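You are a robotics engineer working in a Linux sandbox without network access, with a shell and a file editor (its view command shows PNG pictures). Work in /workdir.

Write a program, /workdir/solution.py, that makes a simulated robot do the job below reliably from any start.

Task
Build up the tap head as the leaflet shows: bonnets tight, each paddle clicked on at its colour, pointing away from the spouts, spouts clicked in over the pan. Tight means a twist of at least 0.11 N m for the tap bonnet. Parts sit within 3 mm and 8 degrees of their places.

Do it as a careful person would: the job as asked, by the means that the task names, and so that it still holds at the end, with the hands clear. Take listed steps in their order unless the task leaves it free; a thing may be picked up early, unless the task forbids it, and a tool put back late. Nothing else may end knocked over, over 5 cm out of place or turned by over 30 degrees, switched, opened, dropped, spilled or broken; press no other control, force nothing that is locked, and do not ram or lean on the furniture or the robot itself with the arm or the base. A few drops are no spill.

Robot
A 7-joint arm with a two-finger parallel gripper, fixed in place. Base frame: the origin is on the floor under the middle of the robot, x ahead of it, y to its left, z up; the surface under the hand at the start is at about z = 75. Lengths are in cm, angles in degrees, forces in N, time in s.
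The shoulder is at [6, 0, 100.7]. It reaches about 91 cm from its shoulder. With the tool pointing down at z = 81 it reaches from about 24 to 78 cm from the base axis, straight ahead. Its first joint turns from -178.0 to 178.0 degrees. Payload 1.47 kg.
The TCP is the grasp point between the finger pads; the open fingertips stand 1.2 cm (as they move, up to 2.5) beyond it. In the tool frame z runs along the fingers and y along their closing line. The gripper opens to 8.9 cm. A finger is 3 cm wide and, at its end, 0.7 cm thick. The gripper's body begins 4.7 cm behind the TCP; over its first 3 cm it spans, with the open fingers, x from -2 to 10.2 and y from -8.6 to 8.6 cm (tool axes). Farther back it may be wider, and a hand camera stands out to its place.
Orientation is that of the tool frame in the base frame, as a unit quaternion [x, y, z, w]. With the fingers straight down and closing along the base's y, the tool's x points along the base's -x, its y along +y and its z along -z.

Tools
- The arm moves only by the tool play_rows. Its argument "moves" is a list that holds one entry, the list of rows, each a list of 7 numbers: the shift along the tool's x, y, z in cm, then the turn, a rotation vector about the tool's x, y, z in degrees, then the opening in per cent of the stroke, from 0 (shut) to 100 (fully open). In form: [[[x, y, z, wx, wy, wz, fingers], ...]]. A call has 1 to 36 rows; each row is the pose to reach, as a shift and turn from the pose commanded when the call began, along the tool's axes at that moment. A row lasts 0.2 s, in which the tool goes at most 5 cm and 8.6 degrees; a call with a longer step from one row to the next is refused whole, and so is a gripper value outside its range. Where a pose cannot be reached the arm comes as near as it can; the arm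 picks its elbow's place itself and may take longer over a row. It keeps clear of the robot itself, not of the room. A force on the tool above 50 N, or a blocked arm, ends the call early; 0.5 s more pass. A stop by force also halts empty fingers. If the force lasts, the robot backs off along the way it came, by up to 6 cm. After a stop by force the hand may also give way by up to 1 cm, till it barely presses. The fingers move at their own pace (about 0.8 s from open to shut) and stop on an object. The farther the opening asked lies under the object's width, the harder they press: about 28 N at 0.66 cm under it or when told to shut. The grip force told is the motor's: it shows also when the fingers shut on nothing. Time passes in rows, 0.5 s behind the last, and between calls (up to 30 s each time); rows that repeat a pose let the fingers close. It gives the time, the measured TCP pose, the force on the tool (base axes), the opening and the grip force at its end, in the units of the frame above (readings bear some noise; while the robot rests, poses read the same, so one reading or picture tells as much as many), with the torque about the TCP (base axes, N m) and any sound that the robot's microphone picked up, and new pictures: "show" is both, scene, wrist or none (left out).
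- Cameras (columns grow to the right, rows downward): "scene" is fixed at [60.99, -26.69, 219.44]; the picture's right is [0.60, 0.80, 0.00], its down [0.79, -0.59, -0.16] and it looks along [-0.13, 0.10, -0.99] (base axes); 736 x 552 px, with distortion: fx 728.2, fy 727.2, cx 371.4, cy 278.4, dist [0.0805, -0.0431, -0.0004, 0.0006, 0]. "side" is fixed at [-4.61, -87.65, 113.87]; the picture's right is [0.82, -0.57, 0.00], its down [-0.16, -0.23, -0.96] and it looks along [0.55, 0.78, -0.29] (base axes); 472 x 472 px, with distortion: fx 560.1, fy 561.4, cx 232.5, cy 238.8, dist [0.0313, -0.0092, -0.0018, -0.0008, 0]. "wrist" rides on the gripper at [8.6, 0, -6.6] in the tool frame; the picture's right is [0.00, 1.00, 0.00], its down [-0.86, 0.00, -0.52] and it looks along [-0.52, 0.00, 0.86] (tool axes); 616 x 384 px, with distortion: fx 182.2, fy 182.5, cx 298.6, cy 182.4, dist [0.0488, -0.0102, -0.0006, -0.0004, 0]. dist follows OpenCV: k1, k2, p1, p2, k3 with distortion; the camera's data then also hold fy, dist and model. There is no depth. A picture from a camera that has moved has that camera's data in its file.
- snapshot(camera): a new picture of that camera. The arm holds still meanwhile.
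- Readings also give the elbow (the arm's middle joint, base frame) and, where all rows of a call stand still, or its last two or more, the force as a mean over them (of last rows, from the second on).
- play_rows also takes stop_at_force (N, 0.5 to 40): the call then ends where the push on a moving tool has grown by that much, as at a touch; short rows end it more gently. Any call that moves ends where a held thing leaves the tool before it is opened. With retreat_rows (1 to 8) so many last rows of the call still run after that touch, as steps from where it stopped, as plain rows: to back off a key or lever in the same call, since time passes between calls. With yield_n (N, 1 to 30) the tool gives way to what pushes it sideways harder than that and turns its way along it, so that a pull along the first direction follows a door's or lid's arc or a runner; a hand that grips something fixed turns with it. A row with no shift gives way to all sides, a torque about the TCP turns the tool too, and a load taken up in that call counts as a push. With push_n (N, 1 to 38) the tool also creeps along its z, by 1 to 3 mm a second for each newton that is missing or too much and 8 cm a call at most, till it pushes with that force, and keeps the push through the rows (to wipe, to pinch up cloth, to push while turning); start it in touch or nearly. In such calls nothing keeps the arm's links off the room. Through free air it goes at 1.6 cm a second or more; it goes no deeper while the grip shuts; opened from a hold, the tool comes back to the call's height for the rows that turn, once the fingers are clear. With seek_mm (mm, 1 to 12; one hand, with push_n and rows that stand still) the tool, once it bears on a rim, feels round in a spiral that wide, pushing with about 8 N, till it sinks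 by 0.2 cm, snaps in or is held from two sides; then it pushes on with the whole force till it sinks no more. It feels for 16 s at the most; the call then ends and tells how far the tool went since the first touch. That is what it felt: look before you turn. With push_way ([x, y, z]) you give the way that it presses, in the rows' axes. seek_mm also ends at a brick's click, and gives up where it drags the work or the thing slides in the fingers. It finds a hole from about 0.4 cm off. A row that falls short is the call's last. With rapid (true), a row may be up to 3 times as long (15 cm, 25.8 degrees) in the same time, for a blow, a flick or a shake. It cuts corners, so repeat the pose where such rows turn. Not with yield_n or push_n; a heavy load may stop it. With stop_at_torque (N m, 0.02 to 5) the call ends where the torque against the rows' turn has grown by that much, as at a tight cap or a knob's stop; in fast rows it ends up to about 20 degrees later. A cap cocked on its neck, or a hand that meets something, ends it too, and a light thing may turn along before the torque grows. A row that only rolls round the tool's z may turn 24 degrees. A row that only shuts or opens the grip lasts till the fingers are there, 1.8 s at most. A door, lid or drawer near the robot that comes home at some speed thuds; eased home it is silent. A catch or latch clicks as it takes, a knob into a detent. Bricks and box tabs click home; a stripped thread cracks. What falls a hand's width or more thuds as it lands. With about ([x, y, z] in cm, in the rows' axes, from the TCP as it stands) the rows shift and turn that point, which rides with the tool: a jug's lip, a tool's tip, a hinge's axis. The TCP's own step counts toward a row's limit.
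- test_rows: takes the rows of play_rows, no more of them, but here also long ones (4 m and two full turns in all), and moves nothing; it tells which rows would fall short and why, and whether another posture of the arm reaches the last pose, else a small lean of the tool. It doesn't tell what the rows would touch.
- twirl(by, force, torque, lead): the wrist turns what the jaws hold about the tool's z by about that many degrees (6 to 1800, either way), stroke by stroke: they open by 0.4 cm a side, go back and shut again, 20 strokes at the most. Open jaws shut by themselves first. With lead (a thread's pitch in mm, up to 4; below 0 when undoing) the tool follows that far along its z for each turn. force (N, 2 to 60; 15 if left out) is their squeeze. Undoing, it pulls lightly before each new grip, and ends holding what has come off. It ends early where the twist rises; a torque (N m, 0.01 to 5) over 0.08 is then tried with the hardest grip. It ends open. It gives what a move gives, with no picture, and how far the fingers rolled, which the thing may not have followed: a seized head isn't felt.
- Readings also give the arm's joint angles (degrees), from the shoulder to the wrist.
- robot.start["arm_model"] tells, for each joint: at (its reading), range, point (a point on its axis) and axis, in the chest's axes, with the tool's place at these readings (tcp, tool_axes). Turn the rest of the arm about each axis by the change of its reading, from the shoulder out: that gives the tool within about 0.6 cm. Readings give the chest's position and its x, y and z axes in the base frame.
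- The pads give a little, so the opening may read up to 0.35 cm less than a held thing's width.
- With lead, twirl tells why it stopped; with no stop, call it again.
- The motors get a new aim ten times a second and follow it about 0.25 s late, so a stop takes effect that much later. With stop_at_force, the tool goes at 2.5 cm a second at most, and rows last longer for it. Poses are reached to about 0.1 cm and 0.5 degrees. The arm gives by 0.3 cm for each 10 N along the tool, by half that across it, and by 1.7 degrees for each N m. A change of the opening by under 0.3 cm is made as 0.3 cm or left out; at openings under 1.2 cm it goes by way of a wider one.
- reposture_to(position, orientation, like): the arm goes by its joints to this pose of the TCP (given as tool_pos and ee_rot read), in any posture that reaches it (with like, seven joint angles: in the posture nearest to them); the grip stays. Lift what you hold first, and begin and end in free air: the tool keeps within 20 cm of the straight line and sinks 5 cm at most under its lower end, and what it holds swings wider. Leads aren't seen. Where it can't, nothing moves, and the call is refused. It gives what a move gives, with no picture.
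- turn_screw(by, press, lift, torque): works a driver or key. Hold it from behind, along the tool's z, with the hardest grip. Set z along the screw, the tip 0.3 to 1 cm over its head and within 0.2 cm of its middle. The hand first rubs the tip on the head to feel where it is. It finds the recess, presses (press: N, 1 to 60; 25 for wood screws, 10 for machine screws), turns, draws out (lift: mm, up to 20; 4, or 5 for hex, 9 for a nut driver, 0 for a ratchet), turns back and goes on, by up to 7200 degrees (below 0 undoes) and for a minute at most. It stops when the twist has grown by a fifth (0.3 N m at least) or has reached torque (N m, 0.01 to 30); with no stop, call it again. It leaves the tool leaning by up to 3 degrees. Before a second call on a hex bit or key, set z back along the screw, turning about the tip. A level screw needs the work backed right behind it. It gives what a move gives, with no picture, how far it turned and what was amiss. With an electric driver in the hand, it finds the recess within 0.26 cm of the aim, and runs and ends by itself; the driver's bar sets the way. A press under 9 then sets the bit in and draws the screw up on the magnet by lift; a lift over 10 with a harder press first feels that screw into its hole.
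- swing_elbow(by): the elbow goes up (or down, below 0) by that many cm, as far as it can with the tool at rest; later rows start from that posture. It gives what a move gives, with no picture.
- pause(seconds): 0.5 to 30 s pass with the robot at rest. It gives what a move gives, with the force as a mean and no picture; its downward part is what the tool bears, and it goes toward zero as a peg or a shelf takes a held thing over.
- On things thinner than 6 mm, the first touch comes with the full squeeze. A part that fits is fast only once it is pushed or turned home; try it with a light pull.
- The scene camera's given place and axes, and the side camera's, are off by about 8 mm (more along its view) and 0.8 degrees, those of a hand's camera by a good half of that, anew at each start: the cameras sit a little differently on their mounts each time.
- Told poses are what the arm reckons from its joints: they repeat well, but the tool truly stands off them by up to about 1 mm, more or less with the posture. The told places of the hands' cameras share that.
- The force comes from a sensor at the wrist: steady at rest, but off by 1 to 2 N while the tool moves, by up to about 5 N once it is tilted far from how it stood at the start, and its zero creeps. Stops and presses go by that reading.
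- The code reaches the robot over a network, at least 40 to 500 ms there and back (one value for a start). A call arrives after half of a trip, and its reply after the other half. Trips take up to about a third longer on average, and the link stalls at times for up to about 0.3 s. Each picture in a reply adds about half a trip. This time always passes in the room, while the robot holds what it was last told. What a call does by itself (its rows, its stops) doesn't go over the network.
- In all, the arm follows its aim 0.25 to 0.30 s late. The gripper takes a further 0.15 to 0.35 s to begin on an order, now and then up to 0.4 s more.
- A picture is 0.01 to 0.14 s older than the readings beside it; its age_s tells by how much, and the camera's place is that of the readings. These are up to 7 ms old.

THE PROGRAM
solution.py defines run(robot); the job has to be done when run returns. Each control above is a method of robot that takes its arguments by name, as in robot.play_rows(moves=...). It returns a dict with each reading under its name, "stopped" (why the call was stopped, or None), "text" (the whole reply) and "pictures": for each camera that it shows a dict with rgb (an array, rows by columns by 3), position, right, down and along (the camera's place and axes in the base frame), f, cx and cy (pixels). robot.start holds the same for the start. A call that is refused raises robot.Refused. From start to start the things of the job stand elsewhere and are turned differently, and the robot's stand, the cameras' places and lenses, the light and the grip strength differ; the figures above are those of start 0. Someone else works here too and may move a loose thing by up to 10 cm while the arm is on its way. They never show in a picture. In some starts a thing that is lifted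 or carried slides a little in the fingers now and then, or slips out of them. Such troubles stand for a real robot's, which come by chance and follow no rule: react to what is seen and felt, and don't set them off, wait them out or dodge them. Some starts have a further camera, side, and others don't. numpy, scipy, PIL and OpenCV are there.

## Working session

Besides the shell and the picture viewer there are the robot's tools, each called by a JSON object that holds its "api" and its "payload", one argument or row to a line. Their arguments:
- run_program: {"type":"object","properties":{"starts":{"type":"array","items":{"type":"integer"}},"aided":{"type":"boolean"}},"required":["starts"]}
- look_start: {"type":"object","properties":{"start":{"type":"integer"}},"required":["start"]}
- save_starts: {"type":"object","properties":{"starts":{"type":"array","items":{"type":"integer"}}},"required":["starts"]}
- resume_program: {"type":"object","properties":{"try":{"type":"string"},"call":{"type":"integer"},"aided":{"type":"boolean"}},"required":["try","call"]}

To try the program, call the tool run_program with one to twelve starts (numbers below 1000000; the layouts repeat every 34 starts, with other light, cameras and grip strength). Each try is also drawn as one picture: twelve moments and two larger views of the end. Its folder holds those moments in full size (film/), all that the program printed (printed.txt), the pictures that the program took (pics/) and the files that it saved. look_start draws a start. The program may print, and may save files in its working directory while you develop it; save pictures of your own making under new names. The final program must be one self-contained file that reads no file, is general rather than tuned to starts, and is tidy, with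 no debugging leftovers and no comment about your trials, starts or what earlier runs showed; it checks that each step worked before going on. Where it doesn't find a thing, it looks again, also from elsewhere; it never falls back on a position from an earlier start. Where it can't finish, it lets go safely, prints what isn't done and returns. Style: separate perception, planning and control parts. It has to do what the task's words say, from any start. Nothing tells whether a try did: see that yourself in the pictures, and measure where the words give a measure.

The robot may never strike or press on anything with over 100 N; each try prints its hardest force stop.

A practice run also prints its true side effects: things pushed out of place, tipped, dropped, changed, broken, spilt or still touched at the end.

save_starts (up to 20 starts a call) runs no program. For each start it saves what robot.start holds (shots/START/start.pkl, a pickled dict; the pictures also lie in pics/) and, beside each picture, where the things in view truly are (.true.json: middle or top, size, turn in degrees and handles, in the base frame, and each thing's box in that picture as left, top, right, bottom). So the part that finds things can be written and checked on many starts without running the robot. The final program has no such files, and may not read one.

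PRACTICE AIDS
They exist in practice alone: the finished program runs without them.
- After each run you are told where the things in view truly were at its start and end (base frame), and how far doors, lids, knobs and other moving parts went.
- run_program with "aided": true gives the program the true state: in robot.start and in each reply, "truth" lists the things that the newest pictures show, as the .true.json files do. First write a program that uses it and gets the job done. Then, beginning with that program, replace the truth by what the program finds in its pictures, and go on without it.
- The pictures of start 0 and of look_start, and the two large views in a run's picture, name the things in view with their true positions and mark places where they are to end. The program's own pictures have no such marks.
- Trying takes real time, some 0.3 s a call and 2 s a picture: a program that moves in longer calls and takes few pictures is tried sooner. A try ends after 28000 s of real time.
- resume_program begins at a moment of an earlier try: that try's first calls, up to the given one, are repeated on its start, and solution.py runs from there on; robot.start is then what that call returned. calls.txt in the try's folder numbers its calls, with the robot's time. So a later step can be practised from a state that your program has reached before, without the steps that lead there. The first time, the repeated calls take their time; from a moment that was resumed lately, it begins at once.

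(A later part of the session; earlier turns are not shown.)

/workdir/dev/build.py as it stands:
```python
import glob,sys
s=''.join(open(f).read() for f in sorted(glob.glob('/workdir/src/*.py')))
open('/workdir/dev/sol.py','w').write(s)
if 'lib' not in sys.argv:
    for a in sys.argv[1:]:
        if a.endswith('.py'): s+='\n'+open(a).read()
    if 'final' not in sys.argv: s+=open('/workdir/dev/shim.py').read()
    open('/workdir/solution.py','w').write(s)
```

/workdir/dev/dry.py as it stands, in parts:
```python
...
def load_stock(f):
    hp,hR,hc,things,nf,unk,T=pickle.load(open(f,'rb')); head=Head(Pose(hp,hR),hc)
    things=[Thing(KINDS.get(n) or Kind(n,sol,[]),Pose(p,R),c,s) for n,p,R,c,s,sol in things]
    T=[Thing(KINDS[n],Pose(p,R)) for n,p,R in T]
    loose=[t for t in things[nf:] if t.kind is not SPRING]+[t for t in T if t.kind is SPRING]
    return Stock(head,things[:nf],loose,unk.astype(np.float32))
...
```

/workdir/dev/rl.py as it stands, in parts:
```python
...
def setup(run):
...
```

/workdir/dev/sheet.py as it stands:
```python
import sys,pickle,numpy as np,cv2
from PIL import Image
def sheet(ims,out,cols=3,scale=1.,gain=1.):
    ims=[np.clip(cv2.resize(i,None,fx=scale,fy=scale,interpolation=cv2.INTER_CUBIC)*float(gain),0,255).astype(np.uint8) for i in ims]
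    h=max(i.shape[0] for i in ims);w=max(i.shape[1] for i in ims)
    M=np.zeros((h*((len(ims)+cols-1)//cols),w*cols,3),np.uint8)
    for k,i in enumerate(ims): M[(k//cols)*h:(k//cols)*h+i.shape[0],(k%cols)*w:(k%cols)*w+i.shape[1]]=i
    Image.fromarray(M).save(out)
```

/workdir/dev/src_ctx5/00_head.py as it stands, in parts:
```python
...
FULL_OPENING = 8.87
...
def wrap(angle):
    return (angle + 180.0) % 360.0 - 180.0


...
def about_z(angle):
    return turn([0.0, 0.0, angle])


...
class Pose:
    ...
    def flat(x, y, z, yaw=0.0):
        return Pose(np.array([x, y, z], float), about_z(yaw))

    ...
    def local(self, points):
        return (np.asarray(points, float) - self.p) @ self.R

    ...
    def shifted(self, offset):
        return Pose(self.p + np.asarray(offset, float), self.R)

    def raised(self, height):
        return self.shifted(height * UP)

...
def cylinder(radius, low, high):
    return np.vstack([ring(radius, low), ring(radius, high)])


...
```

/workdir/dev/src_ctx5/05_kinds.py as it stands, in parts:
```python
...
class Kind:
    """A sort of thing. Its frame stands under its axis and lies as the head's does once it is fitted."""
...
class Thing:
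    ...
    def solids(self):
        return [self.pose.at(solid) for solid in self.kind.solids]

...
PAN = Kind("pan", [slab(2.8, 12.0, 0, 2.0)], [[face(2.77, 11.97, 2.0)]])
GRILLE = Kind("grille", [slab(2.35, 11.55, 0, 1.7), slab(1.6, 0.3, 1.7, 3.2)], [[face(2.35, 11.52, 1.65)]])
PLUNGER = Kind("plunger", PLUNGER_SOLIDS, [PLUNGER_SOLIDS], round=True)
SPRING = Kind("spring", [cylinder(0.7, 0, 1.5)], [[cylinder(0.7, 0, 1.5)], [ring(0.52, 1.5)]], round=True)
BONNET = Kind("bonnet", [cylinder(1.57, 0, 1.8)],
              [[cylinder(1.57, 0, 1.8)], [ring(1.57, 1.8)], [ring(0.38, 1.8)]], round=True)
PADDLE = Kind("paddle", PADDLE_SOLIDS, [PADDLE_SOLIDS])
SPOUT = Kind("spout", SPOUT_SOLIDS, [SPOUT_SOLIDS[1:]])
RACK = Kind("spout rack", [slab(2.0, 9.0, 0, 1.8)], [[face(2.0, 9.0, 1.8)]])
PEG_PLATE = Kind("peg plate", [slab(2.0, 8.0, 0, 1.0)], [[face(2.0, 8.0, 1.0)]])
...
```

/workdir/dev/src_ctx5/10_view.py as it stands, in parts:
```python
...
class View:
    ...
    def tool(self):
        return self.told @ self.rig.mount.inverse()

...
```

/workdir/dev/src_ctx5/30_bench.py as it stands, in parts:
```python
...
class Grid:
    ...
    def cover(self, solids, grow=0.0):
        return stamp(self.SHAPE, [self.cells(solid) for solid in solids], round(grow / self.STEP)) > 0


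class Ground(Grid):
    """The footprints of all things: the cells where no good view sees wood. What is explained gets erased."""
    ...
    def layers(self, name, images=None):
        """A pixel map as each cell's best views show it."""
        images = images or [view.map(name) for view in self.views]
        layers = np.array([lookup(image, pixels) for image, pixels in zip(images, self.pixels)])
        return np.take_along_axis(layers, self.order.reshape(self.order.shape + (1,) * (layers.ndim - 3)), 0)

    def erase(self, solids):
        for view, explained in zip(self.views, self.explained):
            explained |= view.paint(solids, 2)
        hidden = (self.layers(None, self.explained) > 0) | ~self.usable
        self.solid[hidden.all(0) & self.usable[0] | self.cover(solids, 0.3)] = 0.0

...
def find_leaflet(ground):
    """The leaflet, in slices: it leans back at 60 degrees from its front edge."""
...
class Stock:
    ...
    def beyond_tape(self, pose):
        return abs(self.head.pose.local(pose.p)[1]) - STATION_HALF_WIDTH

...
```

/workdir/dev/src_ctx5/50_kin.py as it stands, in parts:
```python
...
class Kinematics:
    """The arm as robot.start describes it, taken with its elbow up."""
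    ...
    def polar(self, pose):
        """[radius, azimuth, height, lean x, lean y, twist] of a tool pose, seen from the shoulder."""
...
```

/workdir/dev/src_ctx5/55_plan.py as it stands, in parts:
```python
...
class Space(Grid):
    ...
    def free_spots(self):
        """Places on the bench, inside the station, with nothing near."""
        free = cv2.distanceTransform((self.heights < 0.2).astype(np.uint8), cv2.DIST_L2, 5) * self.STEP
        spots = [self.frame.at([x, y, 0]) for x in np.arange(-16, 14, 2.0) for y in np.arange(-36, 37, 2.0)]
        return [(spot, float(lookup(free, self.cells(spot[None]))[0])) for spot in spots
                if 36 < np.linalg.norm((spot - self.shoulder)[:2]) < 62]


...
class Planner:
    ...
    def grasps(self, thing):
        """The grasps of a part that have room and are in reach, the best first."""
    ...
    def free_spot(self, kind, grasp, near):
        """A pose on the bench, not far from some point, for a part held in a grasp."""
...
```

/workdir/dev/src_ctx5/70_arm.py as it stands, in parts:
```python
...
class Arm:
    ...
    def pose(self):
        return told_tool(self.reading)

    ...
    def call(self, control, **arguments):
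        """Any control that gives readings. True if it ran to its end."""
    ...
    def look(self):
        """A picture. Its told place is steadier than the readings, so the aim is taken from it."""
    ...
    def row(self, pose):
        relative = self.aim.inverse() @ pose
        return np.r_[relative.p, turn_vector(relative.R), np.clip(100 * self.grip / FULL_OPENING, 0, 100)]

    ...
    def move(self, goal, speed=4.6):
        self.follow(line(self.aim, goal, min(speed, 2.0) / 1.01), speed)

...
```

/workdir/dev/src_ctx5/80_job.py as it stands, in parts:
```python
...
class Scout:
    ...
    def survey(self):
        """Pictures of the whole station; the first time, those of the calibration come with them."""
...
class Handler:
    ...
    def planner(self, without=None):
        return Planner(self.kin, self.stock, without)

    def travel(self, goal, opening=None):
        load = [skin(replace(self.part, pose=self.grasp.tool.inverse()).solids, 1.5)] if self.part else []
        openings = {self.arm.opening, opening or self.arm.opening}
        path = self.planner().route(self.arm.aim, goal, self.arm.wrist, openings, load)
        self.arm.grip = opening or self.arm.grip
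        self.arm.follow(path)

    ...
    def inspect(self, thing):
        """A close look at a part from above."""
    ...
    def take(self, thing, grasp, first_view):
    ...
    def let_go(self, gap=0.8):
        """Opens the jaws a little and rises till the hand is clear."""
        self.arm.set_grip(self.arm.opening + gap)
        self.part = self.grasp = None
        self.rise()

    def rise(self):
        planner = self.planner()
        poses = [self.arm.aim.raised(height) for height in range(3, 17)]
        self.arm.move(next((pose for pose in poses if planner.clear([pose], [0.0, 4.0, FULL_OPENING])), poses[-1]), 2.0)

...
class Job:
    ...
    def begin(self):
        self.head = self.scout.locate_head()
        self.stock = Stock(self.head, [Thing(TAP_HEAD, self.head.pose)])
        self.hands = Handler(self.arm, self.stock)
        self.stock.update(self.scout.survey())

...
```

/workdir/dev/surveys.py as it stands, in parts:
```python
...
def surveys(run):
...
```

```bash
cd /workdir
cat > dev/drop.py <<'E'
# dev only: drop the parts on purpose over the free bench, to see how they come to rest
def do_all(self):
    self.begin()
    rng = np.random.default_rng(1)
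    h, arm = self.hands, self.arm
    for kind in (PLUNGER, BONNET, PADDLE, SPOUT, SPRING):
        for thing in [t for t in self.stock.loose if t.kind is kind and self.stock.beyond_tape(t.pose) < 3 and t.upright]:
            try:
                view = h.inspect(thing)
                grasp = next(h.planner(thing).grasps(thing), None)
                if grasp is None: continue
                h.take(thing, grasp, view)
                spots = sorted(h.planner().space.free_spots(), key=lambda s: -min(s[1], 9) + rng.random())
                spot = spots[0][0]
                goal = h.planner().free_spot(kind, grasp, spot + [3.1, 0, 0])
                height = rng.uniform(5.5, 12)
                h.travel((goal @ grasp.tool).raised(height))
                d = about_z(rng.uniform(0, 360))[:, 0] * rng.choice([0.5, 2.0, 3.5])
                mid = arm.aim
                arm.move(mid.shifted(-3 * d).raised(0))
                g = arm.grip
                rows = []
                for k in range(-2, 4):
                    arm.grip = g if k < -1 else grasp.width + 1.2
                    rows.append(arm.row(mid.shifted(k * d)).tolist())
                arm.call("play_rows", moves=[rows])
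                h.part = h.grasp = None
                self.stock.loose.append(Thing(Kind("dropped", [cylinder(4.5, 0, 1.5)], []), Pose.flat(*goal.p)))
                arm.call("pause", seconds=3)
                h.rise(); arm.look()
                r = arm.robot.log[-1][2]["truth"]
                near = min((t for t in r if kind.name in t["name"] and thing.colour in t["name"]), key=lambda t: np.linalg.norm(np.array(t["centre"])[:2] - goal.p[:2]), default=None)
                print("DROP", thing.name, round(height, 1), np.linalg.norm(d).round(1), near and (near["tilt"], near["foot_top_z"], np.linalg.norm(np.array(near["centre"])[:2] - goal.p[:2]).round(1)))
            except Trouble as e:
                print("TROUBLE", e)
                if h.part: h.let_go()
    arm.grip = FULL_OPENING
    self.scout.survey()
    print("done")
Job.do_all = do_all
E
python dev/build.py dev/drop.py
```

```text
(no output)
```

{"api": "run_program", "payload": {
  "starts": [0,1,105,115],
  "aided": true
}}

```text
start 0: the program ran to its end; ended at 530 s after 277 calls; force stops 0; side effects: none; picture: runs/021_start0/film.png
truly, at the start (base frame, cm): drip pan middle [30.6, 12.1, 76.0], turned -85.0 degrees; drip grille middle [35.7, -28.3, 76.6], turned -120.0 degrees; tap plunger middle [65.9, 25.1, 77.3], turned -10.0 degrees; tap spring middle [62.6, 3.1, 75.7], turned -145.0 degrees; tap plunger middle [61.6, 32.5, 77.3], turned -111.0 degrees; tap spring middle [44.2, 26.0, 75.7], turned 5.0 degrees; tap plunger middle [72.4, 19.0, 77.3], turned -155.0 degrees; tap spring middle [44.4, -13.7, 76.3], turned 55.0 degrees; tap bonnet middle [49.1, 25.0, 75.9], turned -164.0 degrees; red tap paddle middle [43.8, -48.5, 76.0], turned 95.0 degrees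; spout middle [48.9, -27.9, 79.3], turned 7.0 degrees; tap bonnet middle [55.0, 29.3, 75.9], turned 49.0 degrees; yellow tap paddle middle [48.4, -37.1, 76.0], turned -102.0 degrees; spout middle [54.8, -27.2, 79.3], turned 7.0 degrees; tap bonnet middle [64.9, 20.2, 75.9], turned -166.0 degrees; blue tap paddle middle [61.5, -37.0, 76.0], turned -120.0 degrees
truly, at the end (base frame, cm): drip pan middle [30.6, 12.1, 76.0], turned -85.0 degrees; drip grille middle [35.7, -28.3, 76.6], turned -120.0 degrees; tap plunger middle [38.7, -40.3, 77.3], turned -92.0 degrees; tap spring middle [36.2, 23.4, 75.7], turned -89.0 degrees; tap plunger middle [38.9, 29.8, 77.3], turned -116.0 degrees; tap spring middle [44.2, 26.0, 75.7], turned 5.0 degrees; tap plunger middle [45.9, 31.9, 77.3], turned 123.0 degrees; tap spring middle [44.4, -13.7, 76.3], turned 55.0 degrees; tap bonnet middle [62.8, 12.7, 75.9], turned -92.0 degrees; red tap paddle middle [66.8, -12.0, 76.0], turned -109.0 degrees; spout middle [63.4, 9.3, 76.7], turned -111.0 degrees; tap bonnet middle [58.9, 25.7, 75.9], turned 51.0 degrees; yellow tap paddle middle [47.9, -34.2, 75.7], turned 102.0 degrees; spout middle [52.7, -26.6, 76.6], turned -45.0 degrees; tap bonnet middle [64.9, 24.3, 75.9], turned 175.0 degrees; blue tap paddle middle [38.6, -25.3, 77.6], turned -120.0 degrees
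real 191 cpu 15 | [277] done

start 1: the program ran to its end; ended at 338 s after 183 calls; force stops 0; side effects: none; picture: runs/021_start1/film.png
truly, at the start (base frame, cm): drip pan middle [28.2, 27.1, 76.0], turned -101.0 degrees; drip grille middle [28.5, 0.9, 76.6], turned 89.0 degrees; tap plunger middle [48.2, 41.3, 77.3], turned -121.0 degrees; tap spring middle [59.9, 8.9, 75.7], turned 3.0 degrees; tap plunger middle [55.6, 19.5, 77.3], turned -8.0 degrees; tap spring middle [33.9, 3.8, 75.7], turned 89.0 degrees; tap plunger middle [57.1, 47.7, 77.3], turned -93.0 degrees; tap spring middle [42.4, 41.7, 75.7], turned 154.0 degrees; tap bonnet middle [25.2, 45.7, 75.9], turned 42.0 degrees; red tap paddle middle [35.8, -13.5, 76.0], turned -73.0 degrees; spout middle [48.5, -12.7, 79.3], turned 22.0 degrees; tap bonnet middle [46.1, 53.2, 75.9], turned -16.0 degrees; yellow tap paddle middle [37.2, -23.5, 76.0], turned -62.0 degrees; spout middle [54.0, -10.4, 79.3], turned 22.0 degrees; tap bonnet middle [58.1, 25.9, 75.9], turned -141.0 degrees; blue tap paddle middle [45.8, -23.7, 76.0], turned 134.0 degrees
truly, at the end (base frame, cm): drip pan middle [28.2, 27.1, 76.0], turned -101.0 degrees; drip grille middle [28.5, 0.9, 76.6], turned 89.0 degrees; tap plunger middle [57.9, -25.3, 77.3], turned 153.0 degrees; tap spring middle [59.9, 8.9, 75.7], turned 3.0 degrees; tap plunger middle [39.1, 47.1, 77.3], turned 47.0 degrees; tap spring middle [33.9, 3.8, 75.7], turned 89.0 degrees; tap plunger middle [49.7, 43.0, 77.3], turned -80.0 degrees; tap spring middle [42.4, 41.7, 75.7], turned 154.0 degrees; tap bonnet middle [57.9, 34.0, 75.9], turned 0.0 degrees; red tap paddle middle [45.4, -6.1, 76.0], turned 82.0 degrees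; spout middle [48.9, -12.5, 79.3], turned 31.0 degrees; tap bonnet middle [42.1, -17.2, 75.9], turned 105.0 degrees; yellow tap paddle middle [37.2, -23.5, 76.0], turned -62.0 degrees; spout middle [54.0, -10.4, 79.3], turned 22.0 degrees; tap bonnet middle [57.9, 16.9, 75.9], turned 55.0 degrees; blue tap paddle middle [45.8, -23.7, 76.0], turned 134.0 degrees
real 141 cpu 25 | [183] done

start 105: the program ran to its end; ended at 467 s after 306 calls; force stops 0; side effects: none; picture: runs/021_start105/film.png
truly, at the start (base frame, cm): drip pan middle [31.7, 19.4, 76.0], turned -93.0 degrees; drip grille middle [32.8, -11.6, 76.6], turned 79.0 degrees; tap plunger middle [51.6, 32.2, 77.3], turned -99.0 degrees; tap spring middle [62.6, -2.5, 75.7], turned 51.0 degrees; tap plunger middle [62.0, 27.0, 77.3], turned 58.0 degrees; tap spring middle [47.2, 48.6, 75.7], turned 89.0 degrees; tap plunger middle [62.4, 6.8, 77.3], turned -144.0 degrees; tap spring middle [37.8, 18.8, 75.7], turned 64.0 degrees; tap bonnet middle [42.5, 43.7, 75.9], turned 141.0 degrees; red tap paddle middle [37.6, -28.6, 76.0], turned 145.0 degrees; spout middle [43.2, -22.4, 79.3], turned 11.0 degrees; tap bonnet middle [49.3, 37.4, 75.9], turned 113.0 degrees; yellow tap paddle middle [43.4, -38.0, 76.0], turned -57.0 degrees; spout middle [49.1, -21.3, 79.3], turned 11.0 degrees; tap bonnet middle [70.1, 40.6, 75.9], turned -4.0 degrees; blue tap paddle middle [69.9, -25.3, 76.0], turned -84.0 degrees
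truly, at the end (base frame, cm): drip pan middle [31.6, 19.3, 76.0], turned -93.0 degrees; drip grille middle [32.8, -11.6, 76.6], turned 79.0 degrees; tap plunger middle [34.9, 40.2, 77.3], turned -89.0 degrees; tap spring middle [62.6, -2.5, 75.8], turned 51.0 degrees; tap plunger middle [55.2, -31.9, 75.6], turned -114.0 degrees; tap spring middle [40.8, 21.5, 75.7], turned 10.0 degrees; tap plunger middle [62.4, 23.9, 77.3], turned -145.0 degrees; tap spring middle [53.3, -24.6, 75.7], turned 27.0 degrees; tap bonnet middle [61.0, -12.0, 75.9], turned -7.0 degrees; red tap paddle middle [38.8, -25.8, 76.0], turned 121.0 degrees; spout middle [39.1, 31.4, 75.7], turned -76.0 degrees; tap bonnet middle [52.8, 36.5, 75.9], turned 105.0 degrees; yellow tap paddle middle [49.2, -28.6, 75.7], turned -18.0 degrees; spout middle [63.5, -5.3, 76.5], turned 137.0 degrees; tap bonnet middle [42.6, -11.8, 75.9], turned 82.0 degrees; blue tap paddle middle [42.0, 31.5, 76.0], turned -122.0 degrees
real 189 cpu 16 | [306] done

start 115: the program crashed; ended at 271 s after 170 calls; force stops 0; side effects: taps lever warm is still touched; picture: runs/021_start115/film.png
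truly, at the start (base frame, cm): drip pan middle [18.9, 42.8, 76.0], turned 128.0 degrees; drip grille middle [44.2, 19.0, 76.6], turned 140.0 degrees; tap plunger middle [39.8, 63.7, 77.3], turned 87.0 degrees; tap spring middle [24.9, 52.1, 75.7], turned -131.0 degrees; tap plunger middle [11.8, 63.2, 77.3], turned -109.0 degrees; tap spring middle [52.3, 49.3, 75.7], turned -119.0 degrees; tap plunger middle [19.5, 62.9, 77.3], turned 35.0 degrees; tap spring middle [30.2, 31.0, 75.7], turned -72.0 degrees; tap bonnet middle [16.6, 66.8, 75.9], turned 133.0 degrees; red tap paddle middle [57.4, 11.3, 76.0], turned -53.0 degrees; spout middle [55.1, 25.4, 79.3], turned 20.0 degrees; tap bonnet middle [21.9, 71.5, 75.9], turned -42.0 degrees; yellow tap paddle middle [59.5, 3.7, 76.0], turned -17.0 degrees; spout middle [60.7, 27.4, 79.3], turned 20.0 degrees; tap bonnet middle [29.5, 69.0, 75.9], turned 61.0 degrees; blue tap paddle middle [76.3, 26.5, 76.0], turned -121.0 degrees
truly, at the end (base frame, cm): drip pan middle [18.9, 42.8, 76.0], turned 128.0 degrees; drip grille middle [44.5, 18.6, 76.6], turned 139.0 degrees; tap plunger middle [17.5, 59.9, 77.3], turned 53.0 degrees; tap spring middle [24.9, 52.1, 75.7], turned -131.0 degrees; tap plunger middle [8.3, 60.1, 77.3], turned -103.0 degrees; tap spring middle [52.3, 49.3, 75.7], turned -119.0 degrees; tap plunger middle [67.1, 16.6, 75.6], turned -175.0 degrees; tap spring middle [30.2, 31.0, 75.7], turned -72.0 degrees; tap bonnet middle [52.9, 16.6, 75.9], turned -10.0 degrees; red tap paddle middle [56.5, 7.3, 75.7], turned 90.0 degrees; spout middle [55.1, 25.4, 79.3], turned 20.0 degrees; tap bonnet middle [50.0, 28.9, 76.7], turned -83.0 degrees; yellow tap paddle middle [59.6, 3.7, 81.5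], turned -18.0 degrees; spout middle [60.7, 27.4, 79.3], turned 20.0 degrees; tap bonnet middle [36.1, 29.6, 75.9], turned 100.0 degrees; blue tap paddle middle [76.3, 26.5, 76.0], turned -121.0 degrees
real 108 cpu 12 | [166]   took yellow paddle 2.15 20.7 [ 53.   2.  78.   0.  -0. 250.] 2.2

Traceback (most recent call last):
  File "solution.py", line 1942, in run
    _run(rec)
    ~~~~^^^^^
  File "solution.py", line 1872, in run
    Job(robot).do_all()
    ~~~~~~~~~~~~~~~~~^^
  File "solution.py", line 1890, in do_all
    h.travel((goal @ grasp.tool).raised(height))
              ~~~~~^~~~~~~~~~~~
TypeError: unsupported operand type(s) for @: 'NoneType' and 'Pose'
```

```bash
cd /workdir; grep -h "DROP\|TROUBLE" runs/021_*/out.txt | cut -c1-110 | sort -k3,4 | awk '{$1="";print}'
```

```text
 DROP blue paddle 7.7 0.5 (90, [76.3, 78.8], np.float64(4.8))
 DROP blue paddle 10.8 3.5 (90, [74.8, 77.3], np.float64(2.5))
 DROP bonnet 10.2 3.5 (0, [75.0, 76.8], np.float64(2.6))
 DROP bonnet 11.6 0.5 (0, [75.0, 76.8], np.float64(0.2))
 DROP bonnet 5.8 0.5 (0, [75.0, 76.8], np.float64(1.1))
 DROP bonnet 6.8 0.5 (0, [75.0, 76.8], np.float64(3.7))
 DROP bonnet 7.3 2.0 (0, [75.0, 76.8], np.float64(1.5))
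 DROP bonnet 8.6 3.5 (0, [75.0, 76.8], np.float64(3.5))
 DROP bonnet 8.6 2.0 (0, [75.0, 76.8], np.float64(2.1))
 DROP bonnet 8.7 2.0 (0, [75.0, 76.8], np.float64(2.6))
 DROP bonnet 8.7 0.5 (0, [75.0, 76.8], np.float64(0.4))
 DROP bonnet 8.9 3.5 (46, [74.6, 78.9], np.float64(5.7))
 DROP bonnet 9.1 2.0 (0, [75.0, 76.8], np.float64(2.5))
 TROUBLE no free way for the arm
 TROUBLE no free way for the arm
 TROUBLE no free way for the arm
 TROUBLE no free way for the arm
 TROUBLE no free way for the arm
 TROUBLE no free way for the arm
 TROUBLE no free way for the arm
 TROUBLE no free way for the arm
 DROP plunger 10.2 3.5 (0, [75.0, 79.6], np.float64(3.3))
 DROP plunger 10.3 0.5 (0, [75.0, 79.6], np.float64(0.4))
 DROP plunger 10.9 3.5 (0, [75.0, 79.6], np.float64(3.6))
 DROP plunger 11.2 3.5 (98, [74.3, 76.9], np.float64(3.8))
 DROP plunger 11.6 2.0 (98, [74.3, 76.9], np.float64(2.8))
 DROP plunger 11.8 2.0 (0, [75.0, 79.6], np.float64(0.2))
 DROP plunger 6.0 2.0 (0, [75.0, 79.6], np.float64(1.1))
 DROP plunger 6.8 0.5 (0, [75.0, 79.6], np.float64(0.3))
 DROP plunger 7.3 0.5 (0, [75.0, 79.6], np.float64(0.5))
 DROP plunger 7.8 2.0 (0, [75.0, 79.6], np.float64(0.5))
 DROP plunger 8.0 0.5 (0, [75.0, 79.6], np.float64(0.1))
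 DROP plunger 8.8 0.5 (0, [75.0, 79.6], np.float64(0.3))
 DROP red paddle 6.6 0.5 (90, [74.7, 77.3], np.float64(6.0))
 DROP red paddle 5.5 2.0 (90, [74.8, 77.3], np.float64(6.0))
 DROP red paddle 5.8 3.5 (164, [73.9, 77.4], np.float64(5.5))
 DROP red paddle 7.6 3.5 (0, [75.0, 76.9], np.float64(4.0))
 DROP spout 10.9 2.0 (93, [74.6, 76.7], np.float64(11.9))
 DROP spout 11.9 2.0 (3, [75.1, 83.4], np.float64(51.3))
 DROP spout 6.0 0.5 (110, [74.2, 79.2], np.float64(15.4))
 DROP spout 6.5 3.5 (3, [75.1, 83.4], np.float64(13.4))
 DROP spout 7.7 0.5 (92, [74.5, 78.7], np.float64(8.0))
 DROP spout 7.8 0.5 (80, [74.7, 78.4], np.float64(17.3))
 DROP spring 6.4 2.0 (0, [75.0, 76.5], np.float64(1.0))
 DROP spring 7.1 2.0 (0, [75.0, 76.5], np.float64(2.4))
 DROP spring 9.6 3.5 (0, [75.0, 76.5], np.float64(1.5))
 TROUBLE the bonnet is not where it was
 TROUBLE the fingers met something beside the spring
 TROUBLE the spring is not where it was
 TROUBLE the spring is not where it was
 DROP yellow paddle 7.0 3.5 (164, [73.9, 77.4], np.float64(6.4))
 DROP yellow paddle 11.1 0.5 (164, [73.9, 77.4], np.float64(3.0))
```

View /workdir/runs/021_start105/film.png

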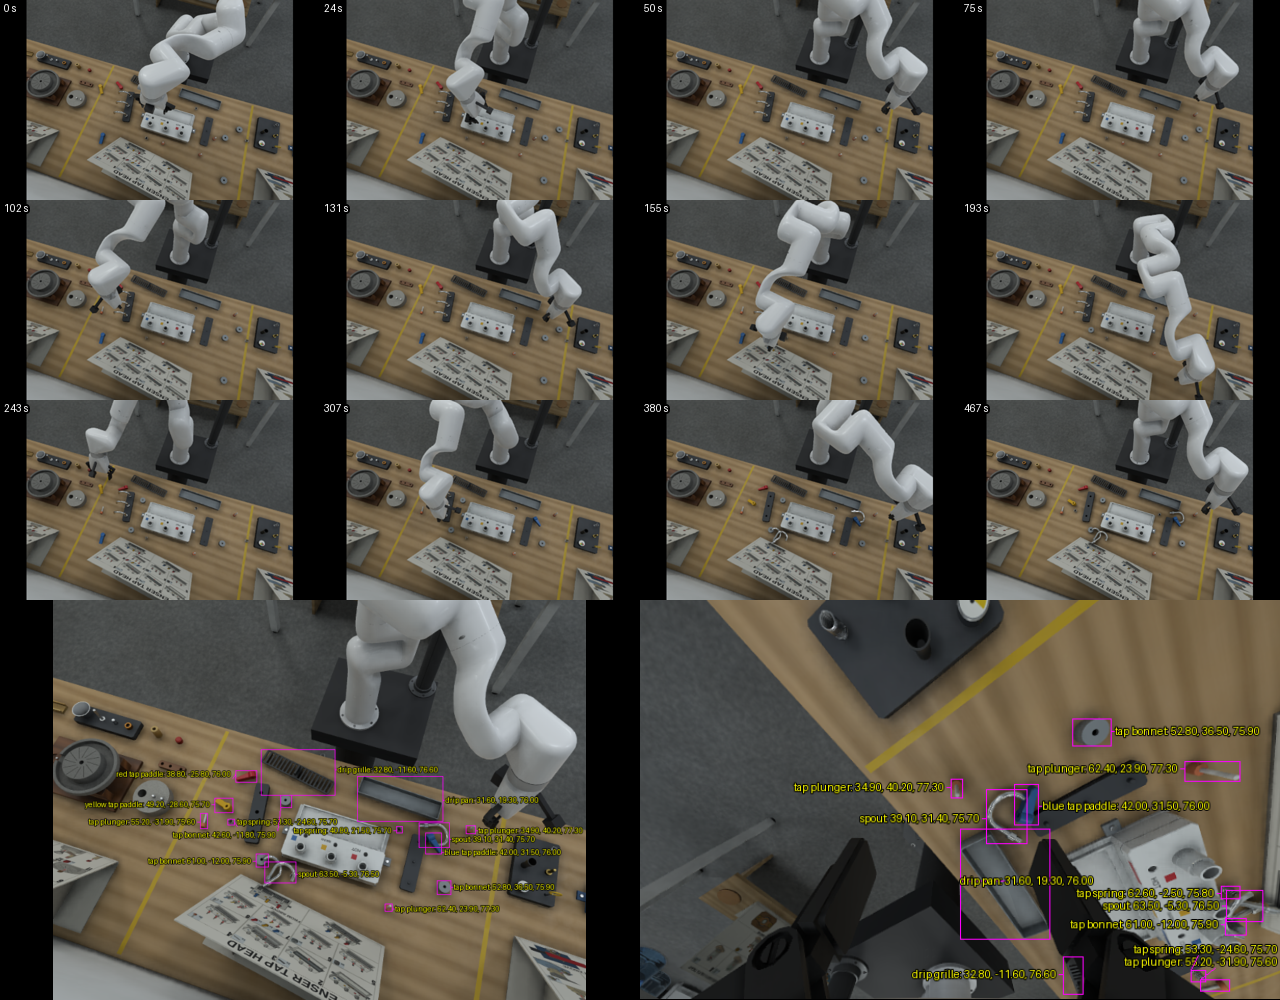

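```bash
cd /workdir
cat > /tmp/a.py <<'E'
from rl import *
import re
np.set_printoptions(linewidth=200,suppress=True)
for run in sorted(glob.glob('runs/01[89]*')):
    name=run.split('/')[-1]
    log,vs,rig,head=setup(name); out=[]
    for i,(n,kw,r,w) in enumerate(log):
        if 'seek_mm' in kw and ('fit_pan' in w or 'fit_grille' in w):
            a=head.pose.local(log[i-1][2]['tool_pos']); b=head.pose.local(r['tool_pos'])
            out.append(f"{'P' if 'fit_pan' in w else 'G'} z{a[2]:.2f} {(b-a).round(2)}")
    T=[v for v in vs if 'fit_grille' in v.where and 'leave' in v.where]
    tr=[head.pose.local(t['centre']).round(2).tolist() for v in T[-1:] for t in v.truth if 'drip' in t['name']]
    print(name,' | '.join(out),tr)
E
dev/py /tmp/a.py; grep -h "top \|pressed" runs/019*/out.txt | awk '{$1="";print}' | cut -c1-60 | head -40 | paste - - | column -t -s$'\t'
```

```text
018_start102 P z5.40 [-0.22 -0.11 -1.35] | G z6.10 [-0.03  0.04 -0.7 ] [[-10.29, 0.04, 1.56], [-10.19, 0.14, 2.56]]
018_start107  []
018_start112 G z5.82 [-0.33  0.36 -0.38] [[-10.41, 0.17, 1.56], [-10.41, 0.27, 2.56]]
018_start113 P z5.34 [-0.1  -0.3  -1.24] | P z4.10 [ 0.03  0.32 -0.35] | G z5.82 [-0.17  0.35 -0.37] [[-10.16, 0.11, 1.56], [-10.16, 0.31, 2.56]]
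018_start116 P z4.26 [-0.08 -0.29 -0.5 ] | G z5.76 [-0.33  0.37 -0.39] [[-10.38, 0.25, 1.64], [-10.58, 0.35, 2.64]]
018_start134 P z5.39 [-0.24  0.31 -1.35] | G z6.06 [-0.22 -0.17 -0.71] [[-10.3, 0.03, 1.59], [-10.3, -0.07, 2.59]]
019_start104 G z5.72 [-0.32  0.2  -0.42] [[-10.28, 0.06, 1.6], [-10.38, 0.16, 2.6]]
019_start105 P z5.45 [-0.18 -0.08 -1.61] | G z5.75 [ 0.23 -0.17 -0.37] [[-10.09, -0.11, 1.61], [-9.89, -0.31, 2.61]]
019_start107 P z5.09 [-0.12 -0.06 -1.41] [[-10.21, -0.14, 1.61], [-10.2, 0.0, 2.61]]
019_start108  [[-10.21, -0.11, 1.63], [-10.21, -0.01, 2.63]]
019_start109 P z5.41 [-0.18 -0.23 -1.18] | P z4.19 [-0.07 -0.07 -0.25] | G z6.33 [-0.4  -0.28 -0.15] | G z6.18 [ 0.2  -0.5   0.01] | G z6.18 [ 0.29  0.33 -0.01] | G z5.87 [-0.13 -0.34 -0.13] | G z5.74 [ 0.28 -0.22 -0.01] | G z5.73 [-0.05  0.    0.02] | G z5.97 [ 0.15  0.17 -0.17] | G z5.80 [-0.43  0.05  0.  ] | G z5.80 [ 0.4  -0.43  0.02] | G z6.01 [ 0.17  0.41 -0.18] | G z5.84 [-0.21  0.34 -0.02] | G z5.82 [-0.28 -0.37  0.  ] | G z6.30 [-0.17 -0.45 -0.21] | G z6.11 [0.05 0.24 0.  ] | G z6.11 [ 0.01 -0.12 -0.03] []
019_start110 P z5.31 [-0.12 -0.12 -0.96] | P z4.35 [-0.18  0.19 -0.3 ] | G z5.84 [-0.17 -0.2  -0.42] [[-9.98, 0.01, 1.62], [-9.98, -0.13, 2.62]]
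019_start114 P z5.34 [-0.07 -0.02 -1.63] | G z5.82 [-0.25 -0.19 -0.66] [[-10.33, -0.17, 1.58], [-10.33, -0.27, 2.58]]
019_start115  [[-10.2, 0.01, 1.58], [-10.2, 0.01, 2.58]]
019_start117 P z5.43 [-0.15 -0.04 -1.65] | G z5.76 [ 0.24 -0.33 -0.38] [[-10.03, -0.07, 1.61], [-9.83, -0.27, 2.61]]
019_start118 P z5.44 [-0.14 -0.1  -1.68] | G z5.83 [-0.11  0.28 -0.42] [[-10.04, 0.11, 1.62], [-10.14, 0.31, 2.62]]bash: column: command not found
```

```bash
cd /workdir; cat > /tmp/a.py <<'E'
from rl import *
import re
np.set_printoptions(linewidth=200,suppress=True)
for run in sorted(glob.glob('runs/01[89]*')):
    name=run.split('/')[-1]
    log,vs,rig,head=setup(name); out=[]
    for step,nm in (('fit_pan','drip pan'),('fit_grille','drip grille')):
        for key in ('carry','leave'):
            T=[v for v in vs if step in v.where and v.where.split('>')[-3]==key]
            for v in T[-1:]:
                for t in v.truth:
                    if t['name']==nm: out.append(f"{head.pose.local(t['centre']).round(2)[:2]} {wrap(2*(t['yaw']-head.pose.yaw-90))/2:.1f} t{t['tilt']}")
                if key=='carry': out.append(f"tcp{head.pose.local(v.tool.p).round(2)[:2]} p{Kinematics(log[0][2]).polar(v.tool)[3:5].round()}")
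    print(name[4:],' | '.join(out))
log,vs,rig,head=setup('019_start105')
V=[v for v in vs if 'fit_pan' in v.where and v.where.split('>')[-3] in('carry','leave')]+[v for v in vs if 'calibrate' in v.where][1:3]
sheet([v.rgb.astype(np.uint8) for v in V],'v/a.png',2,1.4,1.2)
E
dev/py /tmp/a.py; grep -h "top \|pressed" runs/019*/out.txt | awk '{$1="";print}' | cut -c1-50 | head -36 | paste - - - -
```

```text
start102 
start107 
start112 
start113 
start116 
start134 
start104 
start105 
start107 
start108 
start109 
start110 
start114 
start115 
start117 
start118 
 top 0.14	 pressed ['heard: snap'] [ 0.06 -0.02 0. ] [-2.0, 	 top 0.15	 pressed ['heard: snap'] [ 0.05 -0. 0. ] [-1.6, -0
 top 0.16	 pressed ['heard: snap'] [ 0.05 -0.01 0. ] [-1.0, 	 pressed ['heard: snap'] [ 0.04 -0.06 -0.39] [-1.4	 pressed ['heard: snap'] [-0.01 -0.05 -0.48] [-1.8
 pressed ['heard: snap'] [-0.06 -0.07 -0.45] [-0.2	 top 0.2	 pressed ['heard: snap'] [-0.04 0.02 0.06] [-1.8, 	 top 0.18
 pressed ['heard: snap'] [-0.01 0.07 0.05] [-0.7, 	 top 0.19	 pressed ['heard: snap'] [ 0.03 -0. 0.04] [-2.4, -	 pressed ['heard: snap'] [-0.05 0.08 -0.46] [-0.2,
 pressed ['heard: snap'] [-0.01 0.05 -0.37] [-1.6,	 pressed ['heard: snap'] [ 0.05 0.07 -0.41] [-3.1,	 top 0.16	 pressed ['heard: snap'] [-0.01 -0.02 0.03] [-0.4,
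 top 0.16	 pressed ['heard: snap'] [0.1 0.01 0.02] [-1.9, -0	 top 0.18	 pressed ['heard: snap'] [ 0. -0. 0.02] [-1.3, 0.1
 top 0.03	 pressed ['heard: snap'] [-0.03 -0.02 -0.1 ] [1.2,	 top 0.05	 pressed ['heard: snap'] [ 0.03 -0.02 -0.09] [0.9,
 top 0.05	 pressed ['heard: snap'] [-0.04 -0.02 -0.09] [1.1,	 pressed ['heard: snap'] [-0.07 0.05 -0.44] [-1.2,	 pressed ['heard: snap'] [-0.09 0.03 -0.49] [-1.0,
 top 0.16	 pressed ['heard: snap'] [-0.03 0.04 0.02] [-1.5, 	 top 0.16	 pressed ['heard: snap'] [-0.06 -0.01 0.04] [-1.8,
```

View /workdir/v/a.png

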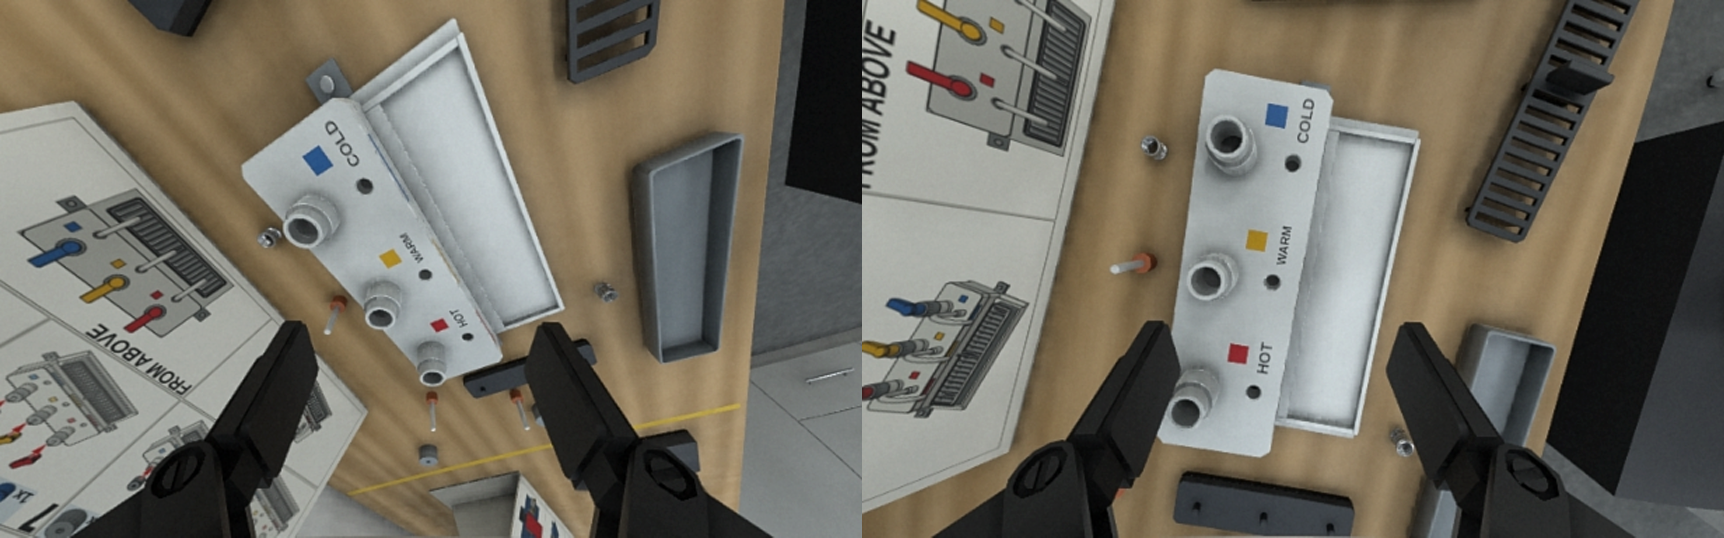

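```bash
cd /workdir; sed -i "s/split('>')\[-3\]/split('>')[-2]/g; s/+\[v for v in vs if 'calibrate' in v.where\]\[1:3\]//" /tmp/a.py; dev/py /tmp/a.py
```

```text
start102 [-10.19  -0.06] -0.3 t0 | tcp[-10.17   0.01] p[-0. -0.] | [-10.29  -0.26] -0.3 t1 | [-10.19   0.04] -0.3 t0 | tcp[-10.18   0.08] p[0. 0.] | [-10.19   0.14] -0.3 t0
start107 
start112 [-10.21  -0.13] -0.4 t0 | tcp[-10.16   0.  ] p[-0. -0.] | [-10.31  -0.13] -0.4 t0 | [-10.11  -0.03] -0.4 t0 | tcp[-10.14   0.03] p[-0.  0.] | [-10.41   0.27] -0.4 t0
start113 [-10.06  -0.09] -0.1 t0 | tcp[-10.17  -0.02] p[-0.  0.] | [-10.06   0.01] 0.9 t0 | [-9.96 -0.09] -0.1 t0 | tcp[-10.11  -0.04] p[-0.  0.] | [-10.16   0.31] 0.9 t0
start116 [-10.28   0.15] -0.4 t0 | tcp[-10.22  -0.03] p[0. 0.] | [-10.38  -0.05] -0.4 t0 | [-10.28  -0.05] -0.4 t0 | tcp[-10.2   -0.05] p[ 0. -0.] | [-10.58   0.35] -0.4 t0
start134 [-10.1    0.13] -0.4 t0 | tcp[-10.07   0.  ] p[ 0. -0.] | [-10.2    0.43] -0.4 t1 | [-10.1    0.03] -0.4 t0 | tcp[-10.16   0.  ] p[-0.  0.] | [-10.3   -0.07] -0.4 t0
start104 [-10.18  -0.04] -0.4 t0 | tcp[-10.16   0.05] p[-0. -0.] | [-10.18  -0.04] -0.4 t0 | [-10.18  -0.04] -0.4 t0 | tcp[-10.14   0.01] p[-0.  0.] | [-10.38   0.16] -1.4 t0
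start105 [-10.09  -0.11] -0.0 t0 | tcp[-10.13  -0.05] p[0. 0.] | [-10.29  -0.11] -0.0 t0 | [-10.09  -0.11] -0.0 t1 | tcp[-10.04  -0.03] p[-0. -0.] | [-9.89 -0.31] -0.0 t0
start107 [-10.2   0. ] -0.3 t0 | tcp[-10.13   0.03] p[-0. -0.] | [-10.21  -0.14] -0.3 t0 | [-10.2   0. ] -0.3 t0 | tcp[-10.17   0.03] p[ 0. -0.] | [-10.2   0. ] -0.3 t0
start108 [-10.31  -0.11] -0.4 t0 | tcp[-10.28  -0.08] p[-0.  0.] | [-10.31  -0.11] -0.4 t0 | [-10.21  -0.01] 0.6 t0 | tcp[-10.19   0.  ] p[-0. -0.] | [-10.21  -0.01] 0.6 t0
start109 [-10.07  -7.24] -0.2 t0 | tcp[-10.13  -0.07] p[0. 0.] | [-10.27  -7.54] -0.2 t2 | [-10.14   0.06] -0.2 t0 | tcp[-10.12   0.09] p[-0.  0.]
start110 [-9.98  0.01] 0.6 t1 | tcp[-10.08   0.01] p[0. 0.] | [-10.19  -0.06] -0.4 t0 | [-9.91  0.08] -0.4 t0 | tcp[-10.11   0.03] p[0. 0.] | [-9.98 -0.13] -1.4 t0
start114 [-10.13  -0.07] -0.1 t0 | tcp[-10.14   0.03] p[-0. -0.] | [-10.33  -0.17] 0.9 t0 | [-10.13  -0.07] -0.1 t0 | tcp[-10.14   0.02] p[ 0. -0.] | [-10.33  -0.27] -0.1 t0
start115 [-10.2    0.16] -0.1 t0 | tcp[-10.21   0.04] p[ 0. -0.] | [-10.27   0.09] -0.1 t0 | [-10.2    0.01] 0.9 t0 | tcp[-10.58   0.06] p[ -1. -10.] | [-10.2    0.01] -0.1 t0
start117 [-10.03   0.03] -0.4 t0 | tcp[-10.1    0.05] p[0. 0.] | [-10.13   0.03] -0.4 t0 | [-10.02   0.13] 0.6 t0 | tcp[-10.21   0.09] p[ 0. -0.] | [-9.83 -0.27] -0.4 t0
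start118 [-10.04   0.11] -0.0 t0 | tcp[-10.08  -0.  ] p[0. 0.] | [-10.24  -0.09] -0.0 t0 | [-10.04   0.01] -0.0 t0 | tcp[-10.11   0.05] p[0. 0.] | [-10.14   0.31] -1.0 t0
```

View /workdir/v/a.png

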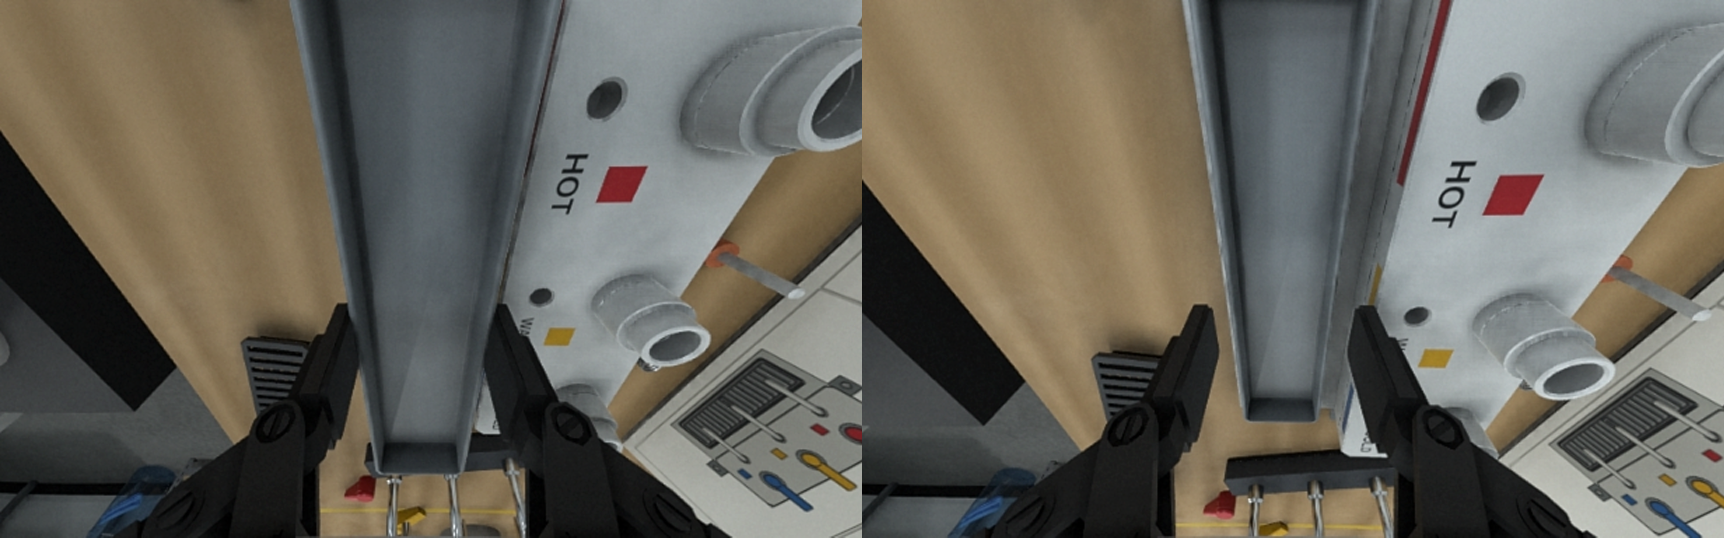

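```bash
cd /workdir; cat > /tmp/a.py <<'E'
from rl import *
from surveys import surveys
from dry import load_stock
import collections
S=collections.defaultdict(list)
for f in sorted(glob.glob('/tmp/stock_*.pkl')):
    st=load_stock(f)
    for t in st.loose:
        if t.kind in (PAN,GRILLE,RACK,PEG_PLATE,SPOUT,PADDLE,PLUNGER,BONNET) and st.beyond_tape(t.pose)<3: S[t.kind.name].append(round(t.support,2))
for k,v in S.items(): print(k,len(v),sorted(v)[:9],np.median(v))
ims=[]
for k,g,head,rig,T,fixed,kin in surveys('019_start108'):
    if k not in (1,): continue
    gr=Ground(g,head); gr.erase([s for t in fixed for s in t.solids]); a=gr.solid.copy()
    L=find_leaflet(gr); gr.erase([s for t in L for s in t.solids[::6]])
    im=np.dstack([a,gr.solid,gr.solid])*255
    im[...,2]=np.maximum(im[...,2],gr.cover(L[0].solids[:1])*160)
    ims.append(im.astype(np.uint8)[::-1,::-1]); ims.append(gr.layers(None,[v.rgb for v in g])[0].astype(np.uint8)[::-1,::-1])
sheet(ims,'v/a.png',2,1.3,1.)
E
dev/py /tmp/a.py
```

```text
pan 44 [0.41, 0.45, 0.48, 0.48, 0.48, 0.48, 0.49, 0.49, 0.51] 0.53
spout rack 67 [0.26, 0.36, 0.36, 0.37, 0.38, 0.38, 0.38, 0.38, 0.39] 0.43
peg plate 69 [0.41, 0.44, 0.44, 0.45, 0.46, 0.47, 0.48, 0.48, 0.48] 0.51
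grille 49 [0.41, 0.43, 0.43, 0.45, 0.45, 0.46, 0.46, 0.46, 0.46] 0.49
spout 199 [0.22, 0.25, 0.3, 0.3, 0.3, 0.3, 0.32, 0.32, 0.32] 0.39
paddle 186 [0.57, 0.59, 0.59, 0.59, 0.59, 0.6, 0.6, 0.6, 0.6] 0.69
plunger 147 [0.36, 0.37, 0.38, 0.38, 0.38, 0.39, 0.39, 0.4, 0.4] 0.47
bonnet 175 [0.44, 0.46, 0.46, 0.47, 0.48, 0.49, 0.49, 0.49, 0.49] 0.58
```

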